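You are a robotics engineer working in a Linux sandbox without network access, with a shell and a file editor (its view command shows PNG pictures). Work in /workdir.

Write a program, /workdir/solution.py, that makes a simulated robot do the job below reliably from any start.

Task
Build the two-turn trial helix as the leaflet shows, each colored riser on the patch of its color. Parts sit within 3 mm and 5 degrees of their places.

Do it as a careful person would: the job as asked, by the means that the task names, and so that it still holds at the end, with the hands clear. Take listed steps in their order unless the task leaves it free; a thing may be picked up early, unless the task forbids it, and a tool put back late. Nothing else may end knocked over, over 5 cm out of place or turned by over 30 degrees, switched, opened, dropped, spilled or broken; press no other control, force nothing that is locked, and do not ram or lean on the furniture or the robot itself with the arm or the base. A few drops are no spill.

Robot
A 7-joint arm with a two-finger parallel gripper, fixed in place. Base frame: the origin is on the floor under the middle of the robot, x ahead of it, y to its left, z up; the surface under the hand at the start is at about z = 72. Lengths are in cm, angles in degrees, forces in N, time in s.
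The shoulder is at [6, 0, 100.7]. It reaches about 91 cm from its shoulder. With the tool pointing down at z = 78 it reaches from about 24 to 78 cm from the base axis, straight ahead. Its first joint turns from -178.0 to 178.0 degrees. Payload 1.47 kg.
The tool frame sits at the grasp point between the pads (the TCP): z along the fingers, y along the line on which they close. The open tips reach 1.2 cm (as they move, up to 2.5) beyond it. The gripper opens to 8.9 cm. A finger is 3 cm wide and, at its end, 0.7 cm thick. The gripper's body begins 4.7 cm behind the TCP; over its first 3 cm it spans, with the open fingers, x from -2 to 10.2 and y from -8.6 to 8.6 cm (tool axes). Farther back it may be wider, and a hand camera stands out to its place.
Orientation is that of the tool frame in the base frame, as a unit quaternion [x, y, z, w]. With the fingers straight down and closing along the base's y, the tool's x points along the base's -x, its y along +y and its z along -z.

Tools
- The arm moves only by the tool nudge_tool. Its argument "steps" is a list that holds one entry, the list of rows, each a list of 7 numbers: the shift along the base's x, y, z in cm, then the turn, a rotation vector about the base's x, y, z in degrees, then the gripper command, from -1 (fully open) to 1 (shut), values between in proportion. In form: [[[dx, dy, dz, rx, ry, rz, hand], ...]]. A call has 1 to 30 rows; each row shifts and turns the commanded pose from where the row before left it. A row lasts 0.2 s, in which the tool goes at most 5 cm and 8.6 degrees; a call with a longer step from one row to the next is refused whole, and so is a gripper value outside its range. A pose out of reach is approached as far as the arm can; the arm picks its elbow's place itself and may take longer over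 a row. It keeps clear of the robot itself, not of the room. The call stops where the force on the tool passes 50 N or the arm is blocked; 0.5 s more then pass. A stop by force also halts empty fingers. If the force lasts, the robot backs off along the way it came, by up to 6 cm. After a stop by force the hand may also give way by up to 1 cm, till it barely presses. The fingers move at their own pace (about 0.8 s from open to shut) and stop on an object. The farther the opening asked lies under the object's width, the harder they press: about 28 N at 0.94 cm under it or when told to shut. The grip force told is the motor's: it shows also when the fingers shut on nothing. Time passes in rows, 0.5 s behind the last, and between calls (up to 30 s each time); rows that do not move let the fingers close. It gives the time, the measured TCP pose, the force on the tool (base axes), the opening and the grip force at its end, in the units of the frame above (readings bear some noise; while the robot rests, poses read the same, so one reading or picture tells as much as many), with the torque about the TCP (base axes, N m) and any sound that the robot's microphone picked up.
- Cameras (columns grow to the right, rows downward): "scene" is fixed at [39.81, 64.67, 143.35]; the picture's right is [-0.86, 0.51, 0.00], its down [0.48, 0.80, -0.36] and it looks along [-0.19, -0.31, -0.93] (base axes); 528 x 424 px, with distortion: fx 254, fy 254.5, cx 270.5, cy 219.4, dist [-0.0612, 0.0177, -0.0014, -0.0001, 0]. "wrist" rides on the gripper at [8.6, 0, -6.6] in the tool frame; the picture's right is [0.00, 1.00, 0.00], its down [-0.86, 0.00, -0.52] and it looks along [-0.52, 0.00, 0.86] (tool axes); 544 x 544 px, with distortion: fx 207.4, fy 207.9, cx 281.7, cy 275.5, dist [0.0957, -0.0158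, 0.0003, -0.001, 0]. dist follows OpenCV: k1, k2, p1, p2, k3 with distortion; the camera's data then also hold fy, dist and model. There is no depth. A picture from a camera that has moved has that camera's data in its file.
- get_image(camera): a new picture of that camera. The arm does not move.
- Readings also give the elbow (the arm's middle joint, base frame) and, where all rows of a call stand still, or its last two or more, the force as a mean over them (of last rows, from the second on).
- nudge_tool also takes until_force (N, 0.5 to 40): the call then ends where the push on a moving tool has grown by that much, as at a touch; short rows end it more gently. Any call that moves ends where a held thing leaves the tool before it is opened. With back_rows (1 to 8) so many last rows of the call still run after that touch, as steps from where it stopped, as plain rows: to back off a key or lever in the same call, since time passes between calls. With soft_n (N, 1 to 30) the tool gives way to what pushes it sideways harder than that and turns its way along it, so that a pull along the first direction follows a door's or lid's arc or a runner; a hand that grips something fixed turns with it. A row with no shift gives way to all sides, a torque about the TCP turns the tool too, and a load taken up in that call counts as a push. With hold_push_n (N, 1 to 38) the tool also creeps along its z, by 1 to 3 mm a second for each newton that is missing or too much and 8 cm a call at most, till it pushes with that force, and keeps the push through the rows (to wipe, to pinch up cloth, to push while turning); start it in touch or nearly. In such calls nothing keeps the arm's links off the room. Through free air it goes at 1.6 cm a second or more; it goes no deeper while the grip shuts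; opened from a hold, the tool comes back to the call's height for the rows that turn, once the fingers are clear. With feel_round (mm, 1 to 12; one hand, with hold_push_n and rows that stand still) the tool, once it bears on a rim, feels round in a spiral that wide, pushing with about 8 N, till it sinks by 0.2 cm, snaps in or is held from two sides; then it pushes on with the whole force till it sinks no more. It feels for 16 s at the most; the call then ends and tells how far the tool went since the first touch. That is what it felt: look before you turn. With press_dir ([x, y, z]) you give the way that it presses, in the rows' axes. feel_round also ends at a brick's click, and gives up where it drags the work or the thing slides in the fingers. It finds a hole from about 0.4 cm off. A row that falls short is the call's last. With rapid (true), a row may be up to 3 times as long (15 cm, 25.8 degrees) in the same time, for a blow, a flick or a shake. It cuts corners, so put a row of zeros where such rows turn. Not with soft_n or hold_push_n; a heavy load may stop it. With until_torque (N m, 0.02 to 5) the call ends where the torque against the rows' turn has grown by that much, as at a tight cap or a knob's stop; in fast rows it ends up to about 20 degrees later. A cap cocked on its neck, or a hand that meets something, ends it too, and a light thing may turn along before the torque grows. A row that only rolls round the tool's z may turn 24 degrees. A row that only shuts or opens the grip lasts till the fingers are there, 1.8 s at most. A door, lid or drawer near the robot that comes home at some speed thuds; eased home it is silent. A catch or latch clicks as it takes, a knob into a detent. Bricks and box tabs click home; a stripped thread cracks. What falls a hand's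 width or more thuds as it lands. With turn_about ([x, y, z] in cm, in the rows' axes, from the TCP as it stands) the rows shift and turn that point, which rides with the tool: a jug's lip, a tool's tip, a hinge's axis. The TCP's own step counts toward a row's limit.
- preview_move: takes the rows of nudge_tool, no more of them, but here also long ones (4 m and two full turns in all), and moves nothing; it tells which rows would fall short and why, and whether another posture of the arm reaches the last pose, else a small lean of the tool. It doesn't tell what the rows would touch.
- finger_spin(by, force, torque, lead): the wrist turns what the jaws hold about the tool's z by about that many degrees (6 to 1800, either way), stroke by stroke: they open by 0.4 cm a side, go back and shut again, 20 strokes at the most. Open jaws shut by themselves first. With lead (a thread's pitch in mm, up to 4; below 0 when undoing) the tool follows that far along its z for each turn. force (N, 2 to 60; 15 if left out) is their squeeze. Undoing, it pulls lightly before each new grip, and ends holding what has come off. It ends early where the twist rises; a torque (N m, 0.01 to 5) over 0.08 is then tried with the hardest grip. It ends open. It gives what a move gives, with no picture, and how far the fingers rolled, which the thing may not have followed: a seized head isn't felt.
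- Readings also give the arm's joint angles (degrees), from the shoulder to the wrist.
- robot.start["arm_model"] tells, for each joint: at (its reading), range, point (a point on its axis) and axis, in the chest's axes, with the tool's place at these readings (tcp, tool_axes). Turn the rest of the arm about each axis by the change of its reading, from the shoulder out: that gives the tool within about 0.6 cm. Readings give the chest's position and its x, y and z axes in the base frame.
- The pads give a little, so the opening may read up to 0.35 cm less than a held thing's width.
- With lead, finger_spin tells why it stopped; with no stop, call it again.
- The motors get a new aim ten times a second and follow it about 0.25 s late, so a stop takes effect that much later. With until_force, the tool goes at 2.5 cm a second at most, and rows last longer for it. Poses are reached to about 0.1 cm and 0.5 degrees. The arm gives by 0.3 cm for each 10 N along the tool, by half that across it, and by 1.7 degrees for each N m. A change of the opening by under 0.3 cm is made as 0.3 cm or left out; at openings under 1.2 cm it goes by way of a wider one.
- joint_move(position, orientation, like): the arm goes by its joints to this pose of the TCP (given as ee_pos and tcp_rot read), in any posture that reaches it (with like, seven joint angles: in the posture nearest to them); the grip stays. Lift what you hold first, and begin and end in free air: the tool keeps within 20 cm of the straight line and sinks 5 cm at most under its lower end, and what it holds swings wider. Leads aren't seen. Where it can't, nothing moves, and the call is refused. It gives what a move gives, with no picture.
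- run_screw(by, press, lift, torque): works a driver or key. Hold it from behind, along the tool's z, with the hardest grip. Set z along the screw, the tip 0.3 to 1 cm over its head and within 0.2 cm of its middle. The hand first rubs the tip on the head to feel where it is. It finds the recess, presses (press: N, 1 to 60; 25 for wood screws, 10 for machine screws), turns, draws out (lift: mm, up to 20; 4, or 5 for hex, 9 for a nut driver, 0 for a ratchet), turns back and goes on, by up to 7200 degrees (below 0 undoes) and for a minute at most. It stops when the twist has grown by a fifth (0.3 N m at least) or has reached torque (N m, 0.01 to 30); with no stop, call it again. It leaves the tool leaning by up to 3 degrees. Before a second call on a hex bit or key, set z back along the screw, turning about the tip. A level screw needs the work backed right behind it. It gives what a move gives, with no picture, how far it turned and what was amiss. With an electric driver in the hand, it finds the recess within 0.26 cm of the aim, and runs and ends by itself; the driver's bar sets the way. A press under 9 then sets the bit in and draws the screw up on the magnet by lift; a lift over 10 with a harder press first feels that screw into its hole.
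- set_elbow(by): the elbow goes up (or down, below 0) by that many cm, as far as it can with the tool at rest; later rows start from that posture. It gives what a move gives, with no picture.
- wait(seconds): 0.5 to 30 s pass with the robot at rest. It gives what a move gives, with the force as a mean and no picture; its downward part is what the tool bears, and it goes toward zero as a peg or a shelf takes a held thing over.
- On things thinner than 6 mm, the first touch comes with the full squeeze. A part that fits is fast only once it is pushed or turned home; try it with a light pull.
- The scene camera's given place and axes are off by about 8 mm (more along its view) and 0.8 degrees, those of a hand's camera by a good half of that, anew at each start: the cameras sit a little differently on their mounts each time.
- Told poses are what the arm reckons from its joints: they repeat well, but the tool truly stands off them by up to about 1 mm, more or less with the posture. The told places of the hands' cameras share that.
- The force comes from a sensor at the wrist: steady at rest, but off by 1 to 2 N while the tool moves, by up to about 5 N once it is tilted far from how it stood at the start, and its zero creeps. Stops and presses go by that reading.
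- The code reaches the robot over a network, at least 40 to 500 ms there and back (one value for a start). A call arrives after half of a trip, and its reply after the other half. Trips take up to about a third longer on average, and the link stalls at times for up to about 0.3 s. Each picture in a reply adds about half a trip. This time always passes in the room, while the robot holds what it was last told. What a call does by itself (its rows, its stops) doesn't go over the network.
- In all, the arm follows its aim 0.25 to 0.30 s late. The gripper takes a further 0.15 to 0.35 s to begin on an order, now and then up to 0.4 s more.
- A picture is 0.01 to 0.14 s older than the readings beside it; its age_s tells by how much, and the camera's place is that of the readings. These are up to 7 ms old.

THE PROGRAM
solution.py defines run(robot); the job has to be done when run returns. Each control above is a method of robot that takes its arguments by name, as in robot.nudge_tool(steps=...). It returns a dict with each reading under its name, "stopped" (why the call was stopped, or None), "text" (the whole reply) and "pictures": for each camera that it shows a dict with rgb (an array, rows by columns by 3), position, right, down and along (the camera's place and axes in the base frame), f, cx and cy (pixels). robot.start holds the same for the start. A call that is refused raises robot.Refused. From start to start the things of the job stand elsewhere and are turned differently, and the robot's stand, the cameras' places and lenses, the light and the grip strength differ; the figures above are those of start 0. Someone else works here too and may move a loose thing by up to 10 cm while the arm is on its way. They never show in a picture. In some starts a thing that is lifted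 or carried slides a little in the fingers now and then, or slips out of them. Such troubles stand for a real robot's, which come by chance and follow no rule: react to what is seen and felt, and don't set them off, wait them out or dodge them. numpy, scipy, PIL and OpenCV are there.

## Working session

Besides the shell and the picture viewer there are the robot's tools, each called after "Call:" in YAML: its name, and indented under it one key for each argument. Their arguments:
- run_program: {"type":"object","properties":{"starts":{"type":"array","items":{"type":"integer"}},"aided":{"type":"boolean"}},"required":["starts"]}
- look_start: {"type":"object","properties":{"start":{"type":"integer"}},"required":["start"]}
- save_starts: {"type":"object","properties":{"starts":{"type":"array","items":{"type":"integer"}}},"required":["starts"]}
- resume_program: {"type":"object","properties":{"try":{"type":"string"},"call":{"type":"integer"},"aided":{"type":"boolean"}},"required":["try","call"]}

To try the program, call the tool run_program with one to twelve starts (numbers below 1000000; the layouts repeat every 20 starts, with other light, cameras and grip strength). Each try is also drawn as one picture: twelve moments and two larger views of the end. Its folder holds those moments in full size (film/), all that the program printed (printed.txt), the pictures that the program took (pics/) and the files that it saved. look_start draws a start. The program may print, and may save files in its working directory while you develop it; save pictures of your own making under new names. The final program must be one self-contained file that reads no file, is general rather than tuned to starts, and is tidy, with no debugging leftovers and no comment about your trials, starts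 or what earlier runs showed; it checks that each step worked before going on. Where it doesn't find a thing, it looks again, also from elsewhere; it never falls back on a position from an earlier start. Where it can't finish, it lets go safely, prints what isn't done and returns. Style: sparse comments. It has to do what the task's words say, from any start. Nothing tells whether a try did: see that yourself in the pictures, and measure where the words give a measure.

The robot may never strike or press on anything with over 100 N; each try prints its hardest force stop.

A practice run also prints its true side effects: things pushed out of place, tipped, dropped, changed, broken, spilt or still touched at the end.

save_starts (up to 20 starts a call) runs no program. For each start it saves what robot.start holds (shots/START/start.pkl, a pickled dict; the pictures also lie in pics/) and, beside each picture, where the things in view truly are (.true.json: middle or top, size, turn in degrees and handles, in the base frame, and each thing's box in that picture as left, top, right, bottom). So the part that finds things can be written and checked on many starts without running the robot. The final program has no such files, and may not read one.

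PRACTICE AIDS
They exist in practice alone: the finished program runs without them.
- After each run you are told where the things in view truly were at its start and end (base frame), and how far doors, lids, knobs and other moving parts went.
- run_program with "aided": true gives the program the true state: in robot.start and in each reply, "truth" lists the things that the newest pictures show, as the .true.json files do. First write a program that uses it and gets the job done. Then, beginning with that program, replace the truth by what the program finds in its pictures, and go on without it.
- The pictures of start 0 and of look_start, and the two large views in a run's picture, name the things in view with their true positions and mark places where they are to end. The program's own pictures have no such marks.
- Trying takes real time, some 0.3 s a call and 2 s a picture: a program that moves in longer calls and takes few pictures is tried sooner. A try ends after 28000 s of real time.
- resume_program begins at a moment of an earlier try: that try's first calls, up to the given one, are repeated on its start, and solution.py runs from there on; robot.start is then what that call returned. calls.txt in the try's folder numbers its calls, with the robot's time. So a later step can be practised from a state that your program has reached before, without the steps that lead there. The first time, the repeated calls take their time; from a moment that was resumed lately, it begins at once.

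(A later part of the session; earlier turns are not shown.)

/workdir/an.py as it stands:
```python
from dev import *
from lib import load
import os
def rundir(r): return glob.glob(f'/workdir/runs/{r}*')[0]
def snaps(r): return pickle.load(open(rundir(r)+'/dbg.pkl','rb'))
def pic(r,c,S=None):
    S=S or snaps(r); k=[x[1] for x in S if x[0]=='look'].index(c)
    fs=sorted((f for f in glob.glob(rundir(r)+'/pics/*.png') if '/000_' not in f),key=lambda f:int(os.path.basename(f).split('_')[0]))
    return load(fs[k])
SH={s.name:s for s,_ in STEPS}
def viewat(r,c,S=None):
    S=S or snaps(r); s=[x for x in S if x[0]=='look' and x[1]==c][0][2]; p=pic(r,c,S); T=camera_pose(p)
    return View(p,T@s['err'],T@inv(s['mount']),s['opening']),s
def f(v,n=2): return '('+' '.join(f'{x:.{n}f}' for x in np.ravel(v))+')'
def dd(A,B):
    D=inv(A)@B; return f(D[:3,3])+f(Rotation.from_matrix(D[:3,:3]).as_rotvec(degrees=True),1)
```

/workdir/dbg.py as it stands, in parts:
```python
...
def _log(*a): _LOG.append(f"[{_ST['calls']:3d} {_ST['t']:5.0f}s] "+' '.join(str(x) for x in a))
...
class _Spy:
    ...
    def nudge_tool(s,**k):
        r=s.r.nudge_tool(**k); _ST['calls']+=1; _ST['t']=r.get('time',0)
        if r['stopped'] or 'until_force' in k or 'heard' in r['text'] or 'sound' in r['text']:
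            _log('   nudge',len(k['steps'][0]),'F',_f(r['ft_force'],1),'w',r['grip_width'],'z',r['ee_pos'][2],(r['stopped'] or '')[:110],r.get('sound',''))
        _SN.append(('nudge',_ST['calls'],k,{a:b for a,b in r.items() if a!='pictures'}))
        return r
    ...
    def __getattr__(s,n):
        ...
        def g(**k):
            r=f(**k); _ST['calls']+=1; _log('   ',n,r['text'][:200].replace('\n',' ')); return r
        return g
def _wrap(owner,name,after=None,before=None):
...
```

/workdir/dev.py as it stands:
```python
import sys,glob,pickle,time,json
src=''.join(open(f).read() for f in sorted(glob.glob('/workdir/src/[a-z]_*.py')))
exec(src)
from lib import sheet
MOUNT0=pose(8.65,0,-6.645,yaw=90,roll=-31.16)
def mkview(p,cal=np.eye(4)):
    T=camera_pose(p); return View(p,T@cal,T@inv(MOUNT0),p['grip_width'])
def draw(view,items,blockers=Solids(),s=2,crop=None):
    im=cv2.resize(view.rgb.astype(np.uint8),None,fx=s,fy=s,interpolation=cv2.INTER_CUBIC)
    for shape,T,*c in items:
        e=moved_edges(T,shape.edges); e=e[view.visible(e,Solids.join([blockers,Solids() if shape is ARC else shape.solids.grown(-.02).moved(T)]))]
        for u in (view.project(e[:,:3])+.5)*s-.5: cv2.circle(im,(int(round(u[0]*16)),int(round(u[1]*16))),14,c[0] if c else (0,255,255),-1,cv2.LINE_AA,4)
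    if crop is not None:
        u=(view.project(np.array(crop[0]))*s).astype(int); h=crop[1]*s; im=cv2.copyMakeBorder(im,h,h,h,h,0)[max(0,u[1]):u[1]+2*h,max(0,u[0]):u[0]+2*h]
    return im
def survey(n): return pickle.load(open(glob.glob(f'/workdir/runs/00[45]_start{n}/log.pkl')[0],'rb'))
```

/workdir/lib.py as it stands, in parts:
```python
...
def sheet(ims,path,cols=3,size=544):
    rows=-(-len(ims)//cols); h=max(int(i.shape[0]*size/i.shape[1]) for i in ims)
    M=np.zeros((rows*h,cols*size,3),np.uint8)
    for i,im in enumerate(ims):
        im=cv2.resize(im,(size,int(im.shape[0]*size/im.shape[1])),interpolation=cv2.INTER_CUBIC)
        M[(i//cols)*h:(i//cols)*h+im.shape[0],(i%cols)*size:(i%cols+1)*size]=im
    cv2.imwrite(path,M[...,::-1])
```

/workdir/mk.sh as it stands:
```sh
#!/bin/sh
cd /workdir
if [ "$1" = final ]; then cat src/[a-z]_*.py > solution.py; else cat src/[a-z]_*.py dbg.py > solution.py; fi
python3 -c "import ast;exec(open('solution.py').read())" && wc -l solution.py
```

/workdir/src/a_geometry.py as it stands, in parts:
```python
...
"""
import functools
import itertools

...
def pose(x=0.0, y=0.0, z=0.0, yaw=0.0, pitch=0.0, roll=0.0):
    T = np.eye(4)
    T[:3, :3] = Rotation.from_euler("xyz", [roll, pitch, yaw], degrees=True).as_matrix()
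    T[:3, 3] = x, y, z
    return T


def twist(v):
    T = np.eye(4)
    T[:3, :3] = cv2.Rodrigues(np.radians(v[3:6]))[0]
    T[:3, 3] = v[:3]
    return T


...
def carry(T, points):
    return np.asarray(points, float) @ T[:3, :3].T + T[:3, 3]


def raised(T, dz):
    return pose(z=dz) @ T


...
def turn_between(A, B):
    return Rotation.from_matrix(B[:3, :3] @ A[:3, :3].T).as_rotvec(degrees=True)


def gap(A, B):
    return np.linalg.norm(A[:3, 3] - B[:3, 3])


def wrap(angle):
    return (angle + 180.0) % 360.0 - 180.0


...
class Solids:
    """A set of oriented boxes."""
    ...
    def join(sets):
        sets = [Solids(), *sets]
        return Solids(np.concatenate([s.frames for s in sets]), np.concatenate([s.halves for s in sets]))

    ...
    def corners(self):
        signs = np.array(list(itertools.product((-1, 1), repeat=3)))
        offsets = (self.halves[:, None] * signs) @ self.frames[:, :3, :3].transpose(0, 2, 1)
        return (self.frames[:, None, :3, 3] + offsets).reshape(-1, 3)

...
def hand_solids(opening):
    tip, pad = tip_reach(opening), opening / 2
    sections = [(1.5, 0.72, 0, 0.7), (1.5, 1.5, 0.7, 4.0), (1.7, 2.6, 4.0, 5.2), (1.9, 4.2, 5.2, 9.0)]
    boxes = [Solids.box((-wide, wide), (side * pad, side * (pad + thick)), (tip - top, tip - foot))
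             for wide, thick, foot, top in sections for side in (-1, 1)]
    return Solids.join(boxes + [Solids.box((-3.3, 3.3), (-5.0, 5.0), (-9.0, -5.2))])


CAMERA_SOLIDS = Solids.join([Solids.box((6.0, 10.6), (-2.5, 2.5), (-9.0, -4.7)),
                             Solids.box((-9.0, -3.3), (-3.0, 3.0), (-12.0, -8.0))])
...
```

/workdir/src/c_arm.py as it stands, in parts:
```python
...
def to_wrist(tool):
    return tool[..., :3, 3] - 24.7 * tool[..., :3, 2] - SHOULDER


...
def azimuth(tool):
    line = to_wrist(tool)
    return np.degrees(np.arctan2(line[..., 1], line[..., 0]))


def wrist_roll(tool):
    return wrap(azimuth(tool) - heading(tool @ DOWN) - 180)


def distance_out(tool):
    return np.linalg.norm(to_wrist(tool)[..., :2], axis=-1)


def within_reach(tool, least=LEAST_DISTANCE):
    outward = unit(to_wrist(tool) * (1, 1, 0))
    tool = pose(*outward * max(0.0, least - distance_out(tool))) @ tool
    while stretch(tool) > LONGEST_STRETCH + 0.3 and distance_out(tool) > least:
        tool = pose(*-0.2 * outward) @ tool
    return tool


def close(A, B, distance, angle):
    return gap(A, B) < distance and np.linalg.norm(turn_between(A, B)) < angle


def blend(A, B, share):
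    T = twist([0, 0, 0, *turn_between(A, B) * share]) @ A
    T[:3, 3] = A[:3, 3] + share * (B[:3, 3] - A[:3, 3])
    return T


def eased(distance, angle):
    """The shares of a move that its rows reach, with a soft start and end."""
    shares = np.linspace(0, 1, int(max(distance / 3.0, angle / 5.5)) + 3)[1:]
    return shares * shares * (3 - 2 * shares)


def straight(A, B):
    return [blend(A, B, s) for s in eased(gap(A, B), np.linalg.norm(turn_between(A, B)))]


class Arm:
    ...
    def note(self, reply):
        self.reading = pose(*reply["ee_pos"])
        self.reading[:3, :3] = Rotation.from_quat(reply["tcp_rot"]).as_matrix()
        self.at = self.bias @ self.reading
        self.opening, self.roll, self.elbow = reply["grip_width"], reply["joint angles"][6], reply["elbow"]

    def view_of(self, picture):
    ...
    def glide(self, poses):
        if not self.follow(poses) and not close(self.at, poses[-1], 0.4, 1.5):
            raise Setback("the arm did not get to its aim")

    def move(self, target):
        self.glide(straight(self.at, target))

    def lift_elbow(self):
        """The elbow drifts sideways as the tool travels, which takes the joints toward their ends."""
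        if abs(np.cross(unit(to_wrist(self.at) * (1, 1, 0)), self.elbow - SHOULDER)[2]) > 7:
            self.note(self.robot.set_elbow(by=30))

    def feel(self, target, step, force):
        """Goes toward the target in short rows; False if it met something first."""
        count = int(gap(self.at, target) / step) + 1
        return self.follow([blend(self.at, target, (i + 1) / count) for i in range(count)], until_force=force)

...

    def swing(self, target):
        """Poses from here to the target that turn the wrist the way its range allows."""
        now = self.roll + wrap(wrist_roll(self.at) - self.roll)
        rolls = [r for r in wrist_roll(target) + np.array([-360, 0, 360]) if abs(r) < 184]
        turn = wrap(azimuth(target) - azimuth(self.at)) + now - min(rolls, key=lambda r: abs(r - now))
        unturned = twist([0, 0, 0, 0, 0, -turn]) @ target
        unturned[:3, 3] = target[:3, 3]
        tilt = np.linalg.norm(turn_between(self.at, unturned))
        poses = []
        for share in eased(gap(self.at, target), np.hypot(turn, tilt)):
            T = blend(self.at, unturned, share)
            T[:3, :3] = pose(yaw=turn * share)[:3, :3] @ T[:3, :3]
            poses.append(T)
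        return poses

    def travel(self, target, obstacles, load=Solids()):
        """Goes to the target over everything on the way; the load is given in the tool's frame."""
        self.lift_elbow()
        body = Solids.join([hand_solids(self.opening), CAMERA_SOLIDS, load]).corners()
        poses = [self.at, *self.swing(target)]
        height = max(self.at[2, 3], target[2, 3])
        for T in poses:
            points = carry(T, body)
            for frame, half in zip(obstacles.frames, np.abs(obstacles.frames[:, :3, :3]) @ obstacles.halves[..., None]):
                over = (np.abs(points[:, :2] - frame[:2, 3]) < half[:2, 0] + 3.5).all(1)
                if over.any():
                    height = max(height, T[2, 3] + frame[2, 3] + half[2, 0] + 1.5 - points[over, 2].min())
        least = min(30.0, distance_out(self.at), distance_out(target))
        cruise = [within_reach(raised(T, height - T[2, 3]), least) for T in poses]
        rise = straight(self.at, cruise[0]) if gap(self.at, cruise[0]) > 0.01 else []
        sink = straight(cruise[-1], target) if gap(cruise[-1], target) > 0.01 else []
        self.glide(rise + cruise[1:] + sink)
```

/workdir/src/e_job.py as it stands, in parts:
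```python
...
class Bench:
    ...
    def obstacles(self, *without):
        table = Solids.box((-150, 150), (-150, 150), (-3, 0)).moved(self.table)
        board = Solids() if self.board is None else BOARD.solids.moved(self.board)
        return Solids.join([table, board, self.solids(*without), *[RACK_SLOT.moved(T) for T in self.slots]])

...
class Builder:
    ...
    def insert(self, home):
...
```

```bash
cd /workdir && grep -v '^None' runs/009_start0/printed.txt | head -45
```

```text
go 9.4 [33. 38. 90.] [ 57.   4.  -2. 124.   0.  52.  54.] [ 10.   6. 130.]
go 12.2 [32.  19.9 90. ] [ 56. -24. -18. 151.  -9.  52.  -0.] [  3.  -7. 129.]
go 14.6 [44.  5. 90.] [ 47. -15. -39. 141. -11.  52. -28.] [  6.  -5. 130.]
go 17.0 [ 58. -10.  90.] [ 32.  22. -48. 108.  19.  58. -69.] [ 20.   4. 127.]
go 19.4 [71.   6.  89.9] [ 28.  46. -37.  70.  27.  73. -53.] [ 29.   8. 118.]
go 23.1 [44. 33. 90.] [ 78.  13. -39. 116.  10.  54. -12.] [ 12.  10. 128.]
go 26.2 [16. 33. 90.] [ 93. -20. -20. 148.  -9.  52.  35.] [  8.  -6. 130.]
go 28.6 [35. 39. 90.] [ 88.   9. -36. 120.   7.  53.   3.] [  9.   9. 129.]
elbow 29.7 [35. 39. 90.] [ 88.   9. -36. 120.   7.  53.   4.] [  9.   9. 129.]
go 32.2 [32. 20. 90.] [ 75. -28. -37. 150. -20.  54.   9.] [  7. -11. 128.]
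go 34.6 [44.  5. 90.] [ 70. -23. -60. 140. -24.  55. -18.] [  7. -10. 129.]
go 37.1 [58.  -9.9 90. ] [ 115.  -29. -117.  108.  -29.   61.  -36.] [ 17. -13. 125.]
go 39.5 [71.   6.1 90. ] [ 155.  -51. -128.   69.  -39.   77.  -21.] [ 30.  -7. 116.]
go 43.1 [44. 33. 90.] [ 159.  -25. -111.  114.  -28.   59.   16.] [ 21.  -1. 126.]
go 46.1 [16. 33. 90.] [120. -27. -45. 147. -23.  55.  47.] [ 14.  -7. 128.]
go 48.5 [35.1 39.1 90. ] [116.  18. -67. 119.  20.  56.  -6.] [  5.  12. 128.]
jm 50.9 [35.1 39.1 90.1] [ 50.   8.   3. 119.  -1.  53.   9.] [ 11.   7. 129.]
go 54.2 [31. 31. 90.] [ 48.  -9.   3. 138.   1.  50.  50.] [  6.   1. 130.]
go 57.0 [35.  23.  89.9] [ 38. -14.   1. 143.   1.  50.  83.] [  4.  -1. 130.]
go 63.0 [43. 19. 90.] [ 42.  -5. -14. 134.  -2.  51. -62.] [  9.   1. 130.]
go 69.0 [51.  39.  89.9] [ 58.  29. -21.  91.  12.  62.  79.] [ 17.  15. 124.]
jm 70.5 [51.1 39.  90. ] [40. 27.  0. 92.  0. 61. 86.] [ 20.  12. 124.]
go 75.4 [32.  20.1 89.9] [ 37. -23.   1. 151.   0.  51.  -7.] [  1.  -4. 130.]
go 77.9 [44.   5.  89.9] [ 25. -12. -17. 141.  -4.  50. -34.] [  5.  -2. 130.]
go 80.3 [ 57.9 -10.   89.9] [ 12.  16. -26. 110.   9.  56. -62.] [ 19.   1. 127.]
go 82.7 [70.9  6.  89.8] [ 18.  41. -20.  71.  14.  69. -47.] [ 28.   6. 119.]
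go 86.4 [44.  33.1 89.9] [ 50.  11. -10. 116.   2.  54.  -5.] [ 13.   8. 129.]
go 89.4 [15.9 33.  89.9] [ 68. -19.   5. 148.   2.  51.  27.] [  4.  -4. 130.]
go 91.8 [35.  39.  89.9] [ 58.   8.  -4. 120.   1.  53.   8.] [ 11.   7. 129.]
go 94.8 [31.  31.  89.9] [ 55.  -8.  -4. 138.  -1.  50.  52.] [  7.   1. 131.]
go 97.8 [35.  23.1 89.9] [ 49. -14. -10. 144.  -3.  50.  86.] [  5.  -2. 130.]
go 103.8 [43.  19.  89.9] [ 53.  -6. -26. 135.  -3.  51. -60.] [  9.   0. 130.]
go 109.9 [51.  39.1 89.9] [ 67.  32. -33.  90.  19.  64.  74.] [ 16.  17. 123.]
jm 111.5 [51.  39.  89.9] [41. 28.  0. 91.  0. 61. 86.] [ 20.  12. 124.]
go 114.5 [35. 23. 90.] [ 39. -14.  -0. 143.   0.  51.  83.] [  4.  -1. 130.]
jm 115.6 [35.  23.1 90. ] [ 39. -14.  -0. 143.   0.  51.  83.] [  5.  -1. 130.]
go 123.9 [43.  18.9 90. ] [ 45.  -5. -18. 134.  -2.  51. -91.] [  9.   0. 130.]
jm 125.3 [43.  18.9 90. ] [ 33.  -5.  -6. 134.  -1.  51. -92.] [  9.   1. 130.]
go 135.0 [51.1 39.  90. ] [ 52.  28. -14.  91.   8.  62. 116.] [ 18.  14. 124.]
jm 136.3 [51.1 39.  90. ] [ 41.  28.  -0.  91.   0.  61. 121.] [ 20.  12. 124.]
go 146.3 [31. 10. 90.] [  35.  -38.  -13.  161.  -10.   57. -110.] [ -5.  -9. 127.]
jm 147.6 [31.  10.  90.1] [  23.  -37.   -1.  161.   -1.   56. -118.] [ -6.  -5. 127.]
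go 159.6 [66.  19.9 89.9] [ 20.  35.  -2.  79.   1.  66. 138.] [ 26.   7. 122.]
jm 160.6 [66.  19.9 90. ] [ 20.  35.  -2.  79.   1.  66. 138.] [ 26.   7. 122.]
go 166.4 [ 9.9 36.1 90. ] [ 53. -18.  30. 145.  11.  51.  75.] [  1.  -2. 130.]
```

```bash
cd /workdir && python3 - <<'E'
import re
p='src/c_arm.py'; s=open(p).read()
s=s.replace('''        self.opening, self.roll, self.elbow = reply["grip_width"], reply["joint angles"][6], reply["elbow"]
''','''        self.opening, self.joints = reply["grip_width"], reply["joint angles"]
''')
a=s.index('    def lift_elbow'); b=s.index('    def feel')
s=s[:a]+'''    def straighten(self):
        """Brings the elbow back over the arm's line; it drifts sideways as the tool travels."""
        if abs(self.joints[2]) > 15:
            bend = self.joints[3]
            stoop = 86 - np.degrees(np.arctan2(to_wrist(self.at)[2], distance_out(self.at))) - bend / 2
            like = [azimuth(self.at), stoop, 0, bend, 0, 180 - stoop - bend, self.roll()]
            with contextlib.suppress(self.robot.Refused):
                self.note(self.robot.joint_move(
                    position=self.reading[:3, 3].tolist(), like=np.array(like, float).tolist(),
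                    orientation=Rotation.from_matrix(self.reading[:3, :3]).as_quat().tolist()))

    def roll(self):
        return self.joints[6] + wrap(wrist_roll(self.at) - self.joints[6])

'''+s[b:]
a=s.index('    def swing'); 
s=s[:a]+'''    def swing(self, target):
        """Legs of poses from here to the target that turn the wrist the way its range allows."""
        rolls = [r for r in wrist_roll(target) + np.array([-360, 0, 360]) if abs(r) < 184]
        sweep = wrap(azimuth(target) - azimuth(self.at))
        turn = sweep + self.roll() - min(rolls, key=lambda r: abs(r - self.roll()))
        unturned = twist([0, 0, 0, 0, 0, -turn]) @ target
        unturned[:3, 3] = target[:3, 3]
        tilt = np.linalg.norm(turn_between(self.at, unturned))

        def on_way(share):
            T = blend(self.at, unturned, share)
            T[:3, :3] = pose(yaw=turn * share)[:3, :3] @ T[:3, :3]
            return T

        count = int(abs(sweep) / 40) + 1
        shares = eased(gap(self.at, target) / count, np.hypot(turn, tilt) / count)
        return [[on_way((leg + share) / count) for share in shares] for leg in range(count)]

    def travel(self, target, obstacles, load=Solids()):
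        """Goes to the target over everything on the way; the load is given in the tool's frame."""
        body = Solids.join([hand_solids(self.opening), CAMERA_SOLIDS, load]).corners()
        legs = self.swing(target)
        height = max(self.at[2, 3], target[2, 3])
        centres, extents = obstacles.frames[:, :3, 3], (np.abs(obstacles.frames[:, :3, :3]) * obstacles.halves[:, None]).sum(2)
        for T in itertools.chain([self.at], *legs):
            points = carry(T, body)
            over = (np.abs(points[:, None, :2] - centres[:, :2]) < extents[:, :2] + 3.5).all(2)
            depths = centres[:, 2] + extents[:, 2] - points[:, None, 2]
            height = max(height, T[2, 3] + depths[over].max(initial=-50) + 2)
        least = min(30.0, distance_out(self.at), distance_out(target))

        def lifted(T):
            return within_reach(raised(T, height - T[2, 3]), least)

        self.move(lifted(self.at))
        for leg in legs:
            self.straighten()
            self.glide([lifted(T) for T in leg])
        self.straighten()
        self.move(target)
'''
s=s.replace('''    def move(self, target):
        self.glide(straight(self.at, target))
''','''    def move(self, target):
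        if not close(self.at, target, 0.01, 0.05):
            self.glide(straight(self.at, target))
''')
open(p,'w').write(s)
p='src/a_geometry.py'; s=open(p).read()
s=s.replace('import functools\n','import contextlib\nimport functools\n')
open(p,'w').write(s)
p='dbg.py'; s=open(p).read()
s=s.replace("r=f(**k); _ST['calls']+=1; _log('   ',n,r['text'][:200].replace('\\n',' ')); return r","r=f(**k); _ST['calls']+=1; _SN.append((n,_ST['calls'],k,{a:b for a,b in r.items() if a!='pictures'}))\n            if r['stopped']: _log('   ',n,r['stopped'])\n            return r")
open(p,'w').write(s)
E
./mk.sh
```

```text
1316 solution.py
```

Call:
run_program:
  starts: [0]
  aided: true

```text
start 0: the program ran to its end; ended at 232 s after 130 calls; force stops 0; side effects: none; picture: runs/010_start0/film.png
truly, at the start (base frame, cm): helix baseboard middle [42.8, 31.0, 72.8], turned -45.0 degrees; red riser middle [34.7, 39.1, 74.3], turned 45.0 degrees; yellow riser middle [34.7, 22.9, 74.8], turned -45.0 degrees; green riser middle [51.4, 39.4, 75.4], turned -45.0 degrees; blue riser middle [50.9, 22.8, 75.9], turned 45.0 degrees; arch riser middle [6.0, 48.1, 75.5], turned 50.0 degrees; arch riser middle [12.5, 42.6, 75.5], turned 50.0 degrees; arch riser middle [48.7, 5.0, 75.5], turned 39.0 degrees; arch riser middle [55.9, 0.7, 75.5], turned 45.0 degrees; arch riser middle [60.8, -9.6, 75.2], turned -166.0 degrees; roadbed arc middle [17.9, 48.9, 74.2], turned -40.0 degrees; roadbed arc middle [61.7, 6.6, 74.2], turned -45.0 degrees; roadbed arc middle [21.8, 53.5, 74.2], turned -40.0 degrees; roadbed arc middle [66.0, 10.9, 74.2], turned -45.0 degrees; roadbed arc middle [25.8, 58.2, 74.2], turned -40.0 degrees; roadbed arc middle [70.3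, 15.2, 74.2], turned -45.0 degrees
truly, at the end (base frame, cm): helix baseboard middle [42.8, 31.0, 72.8], turned -45.0 degrees; red riser middle [30.9, 31.0, 74.3], turned 0.0 degrees; yellow riser middle [42.8, 19.0, 74.8], turned 90.0 degrees; green riser middle [54.9, 30.9, 75.4], turned 0.0 degrees; blue riser middle [50.9, 24.2, 75.9], turned 44.0 degrees; arch riser middle [6.0, 48.1, 75.5], turned 50.0 degrees; arch riser middle [12.5, 42.6, 75.5], turned 50.0 degrees; arch riser middle [48.7, 5.0, 75.5], turned 39.0 degrees; arch riser middle [55.9, 0.7, 75.5], turned 45.0 degrees; arch riser middle [60.8, -9.6, 75.2], turned -166.0 degrees; roadbed arc middle [17.9, 48.9, 74.2], turned -40.0 degrees; roadbed arc middle [61.7, 6.6, 74.2], turned -45.0 degrees; roadbed arc middle [21.8, 53.5, 74.2], turned -40.0 degrees; roadbed arc middle [66.0, 10.9, 74.2], turned -45.0 degrees; roadbed arc middle [25.8, 58.2, 74.2], turned -40.0 degrees; roadbed arc middle [70.3, 15.2, 74.2], turned -45.0 degrees
step 4: the blue riser is not in the fingers as it should be
```

```bash
cd /workdir && cat runs/010_start0/dbg.txt | cut -c1-220; python3 - <<'E'
import sys; sys.path.insert(0,'/workdir')
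from an import *
S=snaps('010')
for x in S[-12:]:
    if x[0]!='look':
        r=x[3]; print(x[0],x[1],r['time'],f(r['ee_pos'],1),f(r['joint angles'],0),r['grip_width'],r['finger_force'],f(r['ft_force'],1),r['stopped'],[k for k in r if k not in ('text','time','ee_pos','tcp_rot','ft_force','wrist_torque','grip_width','finger_force','joint angles','elbow','stopped','truth','chest position','chest axes')])
E
```

```text
[ 14    37s] calibrate True (-0.12 -0.25 0.41)(-0.1 0.1 0.1) board (42.77 31.15 72.94)
[ 45    81s] discover: missing []
[ 45    81s] === step 0 red riser
[ 49    99s]   inspect moved (-0.08 0.03 -0.08)(-0.2 0.5 -0.1) lean 0.4 at (34.6 39.3 72.9) hold 0.6 (-0.0 0.0 0.5) tilt 0 w 4.0
[ 52   105s]    nudge 11 F (0.0 -0.2 0.1) w 5.08 z 75.77  
[ 54   108s]   picked w 4.0
[ 58   113s]   in hand 0.95/51 (0.01 0.02 0.02)(0.1 -0.1 -0.0)
[ 58   113s]   align True (0.00 -0.05 -0.03) 0.02
[ 58   113s]   seat vs nominal (0.00 0.00 0.00)(0.0 0.0 0.0) | part vs seat (-0.01 0.10 3.33)(0.4 -0.1 -0.0)
[ 60   115s]   in hand 0.95/51 (0.01 0.00 0.01)(0.1 -0.1 0.0)
[ 60   115s]   align True (-0.03 0.01 -0.00) 0.01
[ 60   115s]   seat vs nominal (0.00 0.00 0.00)(0.0 0.0 -0.0) | part vs seat (0.01 -0.06 1.25)(0.0 0.1 -0.0)
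[ 62   119s]    nudge 13 F (0.5 -0.6 0.5) w 4.0 z 76.45 stopped in row 8: the force on the tool changed by as much as was asked; the commanded pose now lies on the ro 
[ 64   120s]   in hand 0.95/51 (0.00 -0.00 0.00)(-0.0 -0.0 -0.0)
[ 64   120s]   align True (0.03 -0.01 0.03) -0.01
[ 64   120s]   seat vs nominal (0.00 -0.00 0.00)(0.0 0.0 0.0) | part vs seat (-0.01 0.06 1.23)(-0.2 -0.4 -0.1)
[ 66   125s]    nudge 13 F (0.2 -0.3 0.4) w 4.0 z 75.78 stopped in row 13: the force on the tool changed by as much as was asked; the commanded pose now lies on the r 
[ 66   125s]   inserted (0.01 -0.05 -0.02)(-0.1 0.2 -0.0)
[ 70   130s]   align True (-0.00 0.03 -0.00) -0.03
[ 70   130s]   confirm (0.03 -0.03 -0.04)(0.1 0.3 -0.1) 0.95/70
[ 70   130s] === step 1 yellow riser
[ 73   135s]   inspect moved (-0.01 0.00 -0.06)(-0.3 -0.0 -0.3) lean 0.4 at (34.6 23.1 72.9) hold 0.6 (1.2 0.0 0.7) tilt 0 w 4.0
[ 76   141s]    nudge 11 F (0.3 -0.2 0.0) w 5.08 z 75.97  
[ 78   144s]   picked w 4.0
[ 82   153s]   in hand 0.95/57 (0.04 -0.01 0.02)(0.0 -0.5 -0.2)
[ 82   153s]   align True (0.04 -0.00 -0.02) -0.07
[ 82   153s]   seat vs nominal (0.00 0.00 0.00)(0.0 0.0 -0.0) | part vs seat (0.08 -0.11 3.31)(0.1 -0.3 -0.1)
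[ 84   155s]   in hand 0.94/57 (0.00 -0.00 -0.00)(0.0 -0.1 0.0)
[ 84   155s]   align True (-0.01 -0.01 -0.02) 0.08
[ 84   155s]   seat vs nominal (-0.00 0.00 0.00)(0.0 0.0 -0.0) | part vs seat (-0.04 0.07 1.31)(0.3 0.0 -0.2)
[ 86   160s]    nudge 13 F (0.3 -0.5 0.4) w 4.0 z 75.99 stopped in row 13: the force on the tool changed by as much as was asked; the commanded pose now lies on the r 
[ 86   160s]   inserted (0.10 0.00 -0.02)(-0.4 -0.3 0.2)
[ 90   165s]   align True (0.00 0.00 0.01) -0.03
[ 90   165s]   confirm (-0.00 -0.01 -0.05)(-0.0 -0.1 0.4) 0.93/72
[ 90   165s] === step 2 green riser
[ 96   177s]   inspect moved (0.03 -0.03 -0.04)(-0.1 -0.3 -0.9) lean 0.2 at (51.3 39.6 72.9) hold 0.3 (0.0 0.0 2.3) tilt 0 w 4.0
[ 99   184s]    nudge 11 F (0.4 -0.2 -0.2) w 5.08 z 77.65  
[101   187s]   picked w 4.0
[105   192s]   in hand 0.95/63 (0.03 -0.02 -0.10)(0.0 -0.2 0.0)
[105   192s]   align True (0.02 0.09 0.08) 0.02
[105   192s]   seat vs nominal (0.00 0.00 0.00)(0.0 0.0 -0.0) | part vs seat (0.05 0.07 3.16)(0.1 -0.1 -0.4)
[107   195s]   in hand 0.94/63 (-0.00 0.00 0.00)(0.0 -0.0 0.0)
[107   195s]   align True (0.01 0.00 -0.01) 0.00
[107   195s]   seat vs nominal (-0.00 0.00 0.00)(0.0 0.0 0.0) | part vs seat (0.02 0.04 1.28)(0.1 -0.1 0.1)
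[109   199s]    nudge 13 F (0.2 -0.4 0.5) w 4.0 z 78.5 stopped in row 8: the force on the tool changed by as much as was asked; the commanded pose now lies on the ro 
[111   200s]   in hand 0.93/63 (-0.00 0.00 0.00)(0.0 -0.0 -0.0)
[111   200s]   align True (0.01 -0.02 0.04) -0.01
[111   200s]   seat vs nominal (0.00 0.00 0.00)(0.0 0.0 -0.0) | part vs seat (-0.07 -0.10 1.23)(-0.3 0.1 0.1)
[113   205s]    nudge 13 F (0.1 0.0 -0.1) w 4.0 z 77.72  
[113   205s]   inserted (-0.00 0.00 -0.20)(0.0 -0.0 -0.0)
[117   210s]   align True (-0.01 0.01 -0.06) -0.04
[117   210s]   confirm (0.01 0.06 -0.04)(0.0 0.3 0.1) 0.90/82
[117   210s] === step 3 blue riser
[120   215s]   inspect moved (-0.05 0.00 -0.03)(0.1 0.1 -0.4) lean 0.3 at (50.8 23.0 72.9) hold 0.0 (-0.0 0.0 2.9) tilt 0 w 4.0
[123   221s]    nudge 11 F (0.4 -0.2 0.1) w 5.08 z 78.23  
[125   224s]   picked w 4.0
[126   225s]    nudge 3 F (0.4 -0.3 0.0) w 2.68 z 85.29 stopped in row 3: the held thing left the tool; the commanded pose is now the measured one 
[130   231s]   in hand 0.31/57 (2.07 -0.07 0.55)(-0.0 -18.8 -0.1)
[130   231s] !!! see_held the blue riser is not in the fingers as it should be
[130   231s] real 312 cpu 21
nudge 119 214.8 (50.9 22.9 84.2) (15 16 12 119 -5 45 -15) 8.87 0.0 (0.2 -0.6 -0.1) None ["joints allow a turn about the tool's z of"]
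nudge 121 216.5 (50.9 22.9 83.1) (16 17 12 119 -5 44 -14) 5.08 0.1 (0.2 -0.1 -0.2) None ["joints allow a turn about the tool's z of"]
nudge 122 217.7 (50.9 22.9 81.2) (16 20 12 120 -6 42 -13) 5.08 0.1 (0.4 -0.2 0.4) None ["joints allow a turn about the tool's z of"]
nudge 123 220.7 (50.9 22.9 78.2) (16 23 11 120 -7 37 -12) 5.08 0.1 (0.4 -0.2 0.1) None ["joints allow a turn about the tool's z of"]
nudge 124 222.4 (50.9 22.9 78.2) (16 23 11 120 -7 37 -12) 4.0 28.3 (0.4 -0.4 0.5) None ['mean force', "joints allow a turn about the tool's z of"]
nudge 125 223.6 (50.8 22.9 80.7) (16 20 12 120 -6 41 -13) 4.0 27.7 (0.4 -0.2 -0.8) None ["joints allow a turn about the tool's z of"]
nudge 126 225.3 (50.9 22.9 85.3) (15 15 12 118 -4 47 -14) 2.68 0.0 (0.4 -0.3 0.0) stopped in row 3: the held thing left the tool; the commanded pose is now the measured one ["joints allow a turn about the tool's z of", 'stopped in row 3']
nudge 127 228.2 (42.9 43.2 85.3) (29 28 24 102 -14 53 -31) 2.68 0.0 (0.5 0.0 0.1) None ["joints allow a turn about the tool's z of"]
joint_move 128 229.7 (42.9 43.1 85.3) (48 26 2 102 -0 52 -40) 2.68 0.0 (0.3 -0.1 0.3) None []
nudge 129 231.0 (42.9 43.2 81.4) (48 29 2 104 -2 47 -39) 2.68 0.0 (0.3 -0.2 0.2) None ["joints allow a turn about the tool's z of"]
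```

```bash
cd /workdir && cat > solution.py <<'E'
import numpy as np
def run(robot):
    h=0.39
    z0=robot.start['ee_pos'][2] if 'ee_pos' in robot.start else None
    r=robot.nudge_tool(steps=[[[0,0,0,0,0,0,h]]]); p0=np.array(r['ee_pos']); print('p0',p0)
    def go(p):
        nonlocal r
        r=robot.nudge_tool(steps=[[[0,0,float(p[2]+0.3-r['ee_pos'][2]),0,0,0,h]]])
        d=p-r['ee_pos']; r=robot.nudge_tool(steps=[[[float(d[0]),float(d[1]),0,0,0,0,h],[0,0,float(d[2]),0,0,0,h]]])
    for F in (5,10,15):
      for off in ((0,0),(.12,0),(-.12,0),(0,.12),(0,-.12),(.2,0),(-.2,0),(0,.2),(0,-.2)):
        go(p0+[off[0],off[1],0]); a=np.array(r['ee_pos'])-p0
        r=robot.nudge_tool(steps=[[[0,0,-.1,0,0,0,h]]*14],until_force=F)
        print(F,off,np.round(a,2),'->',np.round(np.array(r['ee_pos'])-p0,2),r['ft_force'],bool(r['stopped']))
    for off in ((.25,0),(0,-.25),(-.2,.2)):
        go(p0+[off[0],off[1],0])
        r=robot.nudge_tool(steps=[[[0,0,-.1,0,0,0,h]]*14],until_force=5)
        print(off,np.round(np.array(r['ee_pos'])-p0,2),r['time'])
        r=robot.nudge_tool(steps=[[[0,0,0,0,0,0,h]]*3],hold_push_n=8,feel_round=3,press_dir=[0,0,-1])
        print('  ',np.round(np.array(r['ee_pos'])-p0,2),r['time'],r['ft_force'],r['stopped'],r['text'].split('elbow')[1][20:330].replace('\n','|'))
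E
grep -n "" runs/010_start0/calls.txt | sed -n 58,64p
```

```text
58:58 113.2 s get_image
59:59 115.0 s nudge_tool
60:60 115.3 s get_image
61:61 116.7 s nudge_tool
62:62 119.0 s nudge_tool
63:63 120.2 s nudge_tool
64:64 120.5 s get_image
```

Call:
resume_program:
  try: "010_start0"
  call: 60

```text
start 0: the program ran to its end; ended at 292 s after 94 calls; force stops 0; side effects: helix riser0 is still touched; picture: runs/011_start0/film.png
truly, at the start (base frame, cm): helix baseboard middle [42.8, 31.0, 72.8], turned -45.0 degrees; red riser middle [34.7, 39.1, 74.3], turned 45.0 degrees; yellow riser middle [34.7, 22.9, 74.8], turned -45.0 degrees; green riser middle [51.4, 39.4, 75.4], turned -45.0 degrees; blue riser middle [50.9, 22.8, 75.9], turned 45.0 degrees; arch riser middle [6.0, 48.1, 75.5], turned 50.0 degrees; arch riser middle [12.5, 42.6, 75.5], turned 50.0 degrees; arch riser middle [48.7, 5.0, 75.5], turned 39.0 degrees; arch riser middle [55.9, 0.7, 75.5], turned 45.0 degrees; arch riser middle [60.8, -9.6, 75.2], turned -166.0 degrees; roadbed arc middle [17.9, 48.9, 74.2], turned -40.0 degrees; roadbed arc middle [61.7, 6.6, 74.2], turned -45.0 degrees; roadbed arc middle [21.8, 53.5, 74.2], turned -40.0 degrees; roadbed arc middle [66.0, 10.9, 74.2], turned -45.0 degrees; roadbed arc middle [25.8, 58.2, 74.2], turned -40.0 degrees; roadbed arc middle [70.3, 15.2, 74.2], turned -45.0 degrees
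truly, at the end (base frame, cm): helix baseboard middle [42.6, 30.9, 72.8], turned -45.0 degrees; red riser middle [30.6, 30.8, 74.3], turned 0.0 degrees; yellow riser middle [34.5, 22.7, 74.8], turned -45.0 degrees; green riser middle [51.1, 39.4, 75.4], turned -45.0 degrees; blue riser middle [50.7, 22.7, 75.9], turned 45.0 degrees; arch riser middle [6.0, 48.1, 75.5], turned 50.0 degrees; arch riser middle [12.5, 42.6, 75.5], turned 50.0 degrees; arch riser middle [48.7, 5.0, 75.5], turned 39.0 degrees; arch riser middle [55.9, 0.7, 75.5], turned 45.0 degrees; arch riser middle [60.8, -9.6, 75.2], turned -166.0 degrees; roadbed arc middle [17.9, 48.9, 74.2], turned -40.0 degrees; roadbed arc middle [61.7, 6.6, 74.2], turned -45.0 degrees; roadbed arc middle [21.8, 53.5, 74.2], turned -40.0 degrees; roadbed arc middle [66.0, 10.9, 74.2], turned -45.0 degrees; roadbed arc middle [25.8, 58.2, 74.2], turned -40.0 degrees; roadbed arc middle [70.3, 15.2, 74.2], turned -45.0 degrees
0.07 0.07] -> [ 0.25  0.09 -0.5 ] [0.4, -0.2, 0.6] True
10 (-0.2, 0) [-0.25  0.    0.01] -> [-0.18 -0.05 -1.28] [0.3, -1.0, 1.6] False
10 (0, 0.2) [0.08 0.25 0.03] -> [ 0.15  0.33 -0.51] [0.6, 0.1, 0.9] True
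10 (0, -0.2) [-0.07 -0.25  0.04] -> [-0.04 -0.14 -0.56] [0.0, 0.0, 1.0] True
15 (0, 0) [-0.02  0.    0.03] -> [-0.08  0.   -0.6 ] [-0.2, -0.6, 1.2] True
15 (0.12, 0) [ 0.08  0.05 -0.04] -> [ 0.16  0.12 -0.48] [0.4, 0.0, 0.2] True
15 (-0.12, 0) [-0.17  0.02 -0.07] -> [-0.11 -0.03 -1.29] [-0.1, -1.1, 2.3] False
15 (0, 0.12) [0.06 0.13 0.06] -> [ 0.09  0.21 -0.51] [0.2, -0.3, 0.9] True
15 (0, -0.12) [ 0.   -0.15  0.02] -> [ 0.06 -0.09 -0.5 ] [0.2, -0.3, 0.5] True
15 (0.2, 0) [ 0.18  0.07 -0.04] -> [ 0.2   0.09 -0.51] [0.3, 0.0, 0.5] True
15 (-0.2, 0) [-0.15  0.02  0.09] -> [-0.16 -0.04 -1.29] [0.2, -0.6, 1.2] False
15 (0, 0.2) [0.03 0.3  0.01] -> [ 0.03  0.27 -0.51] [0.1, -0.3, 1.1] True
15 (0, -0.2) [-0.01 -0.23  0.03] -> [ 0.04 -0.12 -0.49] [0.0, -0.4, 0.9] True
(0.25, 0) [ 0.25  0.05 -0.49] 265.6
   [-0.19 -0.05 -1.29] 272.4 [0.3, -0.1, 0.6] stopped in row 3: it sank and bears again, or is held from two sides; the commanded pose is now the measured one ]|joints allow a turn about the tool's z of: [130.0, -270.0]|the tool went since the first touch: [-0.5, -0.19, -0.79]|chest position: [0.01, 0.01, 100.7]|chest axes: [[1.0, 0.0, 0.0], [0.0, 1.0, 0.0], [0.0, 0.0, 1.0]]|stopped in row 3: it sank and bears again, or is held from two sides; the commanded pose is
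(0, -0.25) [ 0.05 -0.16 -0.48] 276.9
   [-0.22 -0.11 -1.31] 281.3 [1.0, 0.3, 0.7] stopped in row 3: it sank and bears again, or is held from two sides; the commanded pose is now the measured one 4]|joints allow a turn about the tool's z of: [130.0, -270.0]|the tool went since the first touch: [-0.31, -0.01, -0.79]|chest position: [0.01, 0.01, 100.7]|chest axes: [[1.0, 0.0, 0.0], [0.0, 1.0, 0.0], [0.0, 0.0, 1.0]]|stopped in row 3: it sank and bears again, or is held from two sides; the commanded pose 
(-0.2, 0.2) [-0.13  0.31 -0.51] 286.0
   [-0.3  -0.15 -1.3 ] 292.1 [0.9, -0.3, 0.5] stopped in row 3: it sank and bears again, or is held from two sides; the commanded pose is now the measured one ]|joints allow a turn about the tool's z of: [130.0, -270.0]|the tool went since the first touch: [-0.22, -0.52, -0.79]|chest position: [0.01, 0.01, 100.7]|chest axes: [[1.0, 0.0, 0.0], [0.0, 1.0, 0.0], [0.0, 0.0, 1.0]]|stopped in row 3: it sank and bears again, or is held from two sides; the commanded pose i
```

```bash
cd /workdir && head -22 runs/011_start0/printed.txt | cut -c1-150
```

```text
p0 [30.77 31.04 77.05]
5 (0, 0) [ 0.02 -0.01 -0.04] -> [-0.02  0.01 -1.3 ] [-0.2, -0.9, 3.0] False
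5 (0.12, 0) [0.23 0.01 0.05] -> [ 0.23  0.13 -0.5 ] [0.4, -0.2, 0.9] True
5 (-0.12, 0) [-0.12 -0.04  0.06] -> [-0.06  0.01 -1.28] [0.1, -0.6, 1.5] False
5 (0, 0.12) [0.   0.17 0.01] -> [ 0.05  0.22 -0.5 ] [0.0, -0.5, 0.6] True
5 (0, -0.12) [ 0.02 -0.06  0.04] -> [-0.02 -0.06 -0.6 ] [-0.2, -0.4, 0.2] True
5 (0.2, 0) [0.2  0.   0.02] -> [ 0.25  0.04 -0.49] [0.3, -0.3, 0.5] True
5 (-0.2, 0) [-0.16  0.02  0.04] -> [-0.13  0.   -1.28] [1.6, 0.2, 1.5] False
5 (0, 0.2) [0.01 0.27 0.03] -> [-0.02  0.2  -0.5 ] [0.6, 0.0, 0.6] True
5 (0, -0.2) [ 0.11 -0.24 -0.04] -> [ 0.08 -0.12 -0.49] [0.4, -0.2, -0.2] True
10 (0, 0) [ 0.02 -0.03  0.01] -> [ 0.1   0.06 -0.51] [0.2, -0.3, 0.9] True
10 (0.12, 0) [0.13 0.07 0.01] -> [ 0.16  0.11 -0.48] [0.4, -0.1, 0.7] True
10 (-0.12, 0) [-0.16  0.03  0.04] -> [-0.11  0.01 -0.59] [0.2, -0.7, 0.5] True
10 (0, 0.12) [0.   0.18 0.  ] -> [ 0.01  0.22 -0.5 ] [0.2, -0.3, 0.8] True
10 (0, -0.12) [ 0.07 -0.15 -0.07] -> [ 0.09 -0.04 -0.51] [0.5, 0.0, 0.5] True
10 (0.2, 0) [0.18 0.07 0.07] -> [ 0.25  0.09 -0.5 ] [0.4, -0.2, 0.6] True
10 (-0.2, 0) [-0.25  0.    0.01] -> [-0.18 -0.05 -1.28] [0.3, -1.0, 1.6] False
10 (0, 0.2) [0.08 0.25 0.03] -> [ 0.15  0.33 -0.51] [0.6, 0.1, 0.9] True
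10 (0, -0.2) [-0.07 -0.25  0.04] -> [-0.04 -0.14 -0.56] [0.0, 0.0, 1.0] True
15 (0, 0) [-0.02  0.    0.03] -> [-0.08  0.   -0.6 ] [-0.2, -0.6, 1.2] True
15 (0.12, 0) [ 0.08  0.05 -0.04] -> [ 0.16  0.12 -0.48] [0.4, 0.0, 0.2] True
15 (-0.12, 0) [-0.17  0.02 -0.07] -> [-0.11 -0.03 -1.29] [-0.1, -1.1, 2.3] False
```

```bash
cd /workdir && python3 - <<'E'
import cv2,glob
from lib import sheet
ims=[cv2.cvtColor(cv2.imread(glob.glob(f'shots/{n}/pics/*scene.png')[0]),cv2.COLOR_BGR2RGB) for n in (0,5,9,13,16,17)]
sheet(ims,'v/scenes6.png',3,(528,424))
E
```

```text
Traceback (most recent call last):
  File "<stdin>", line 4, in <module>
  File "/workdir/lib.py", line 20, in sheet
    rows=-(-len(ims)//cols); h=max(int(i.shape[0]*size/i.shape[1]) for i in ims)
                               ~~~^^^^^^^^^^^^^^^^^^^^^^^^^^^^^^^^^^^^^^^^^^^^^^
  File "/workdir/lib.py", line 20, in <genexpr>
    rows=-(-len(ims)//cols); h=max(int(i.shape[0]*size/i.shape[1]) for i in ims)
                                       ~~~~~~~~~~~~~~~^~~~~~~~~~~
TypeError: unsupported operand type(s) for /: 'tuple' and 'int'
```

View /workdir/v/scenes6.png

```text
The path /workdir/v/scenes6.png does not exist. Please provide a valid path.
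```

```bash
cd /workdir && python3 - <<'E'
import cv2,glob
from lib import sheet
ims=[cv2.cvtColor(cv2.imread(glob.glob(f'shots/{n}/pics/*scene.png')[0]),cv2.COLOR_BGR2RGB) for n in (0,5,9,13,16,17)]
sheet(ims,'v/scenes6.png',3,528)
E
```

```text
(no output)
```

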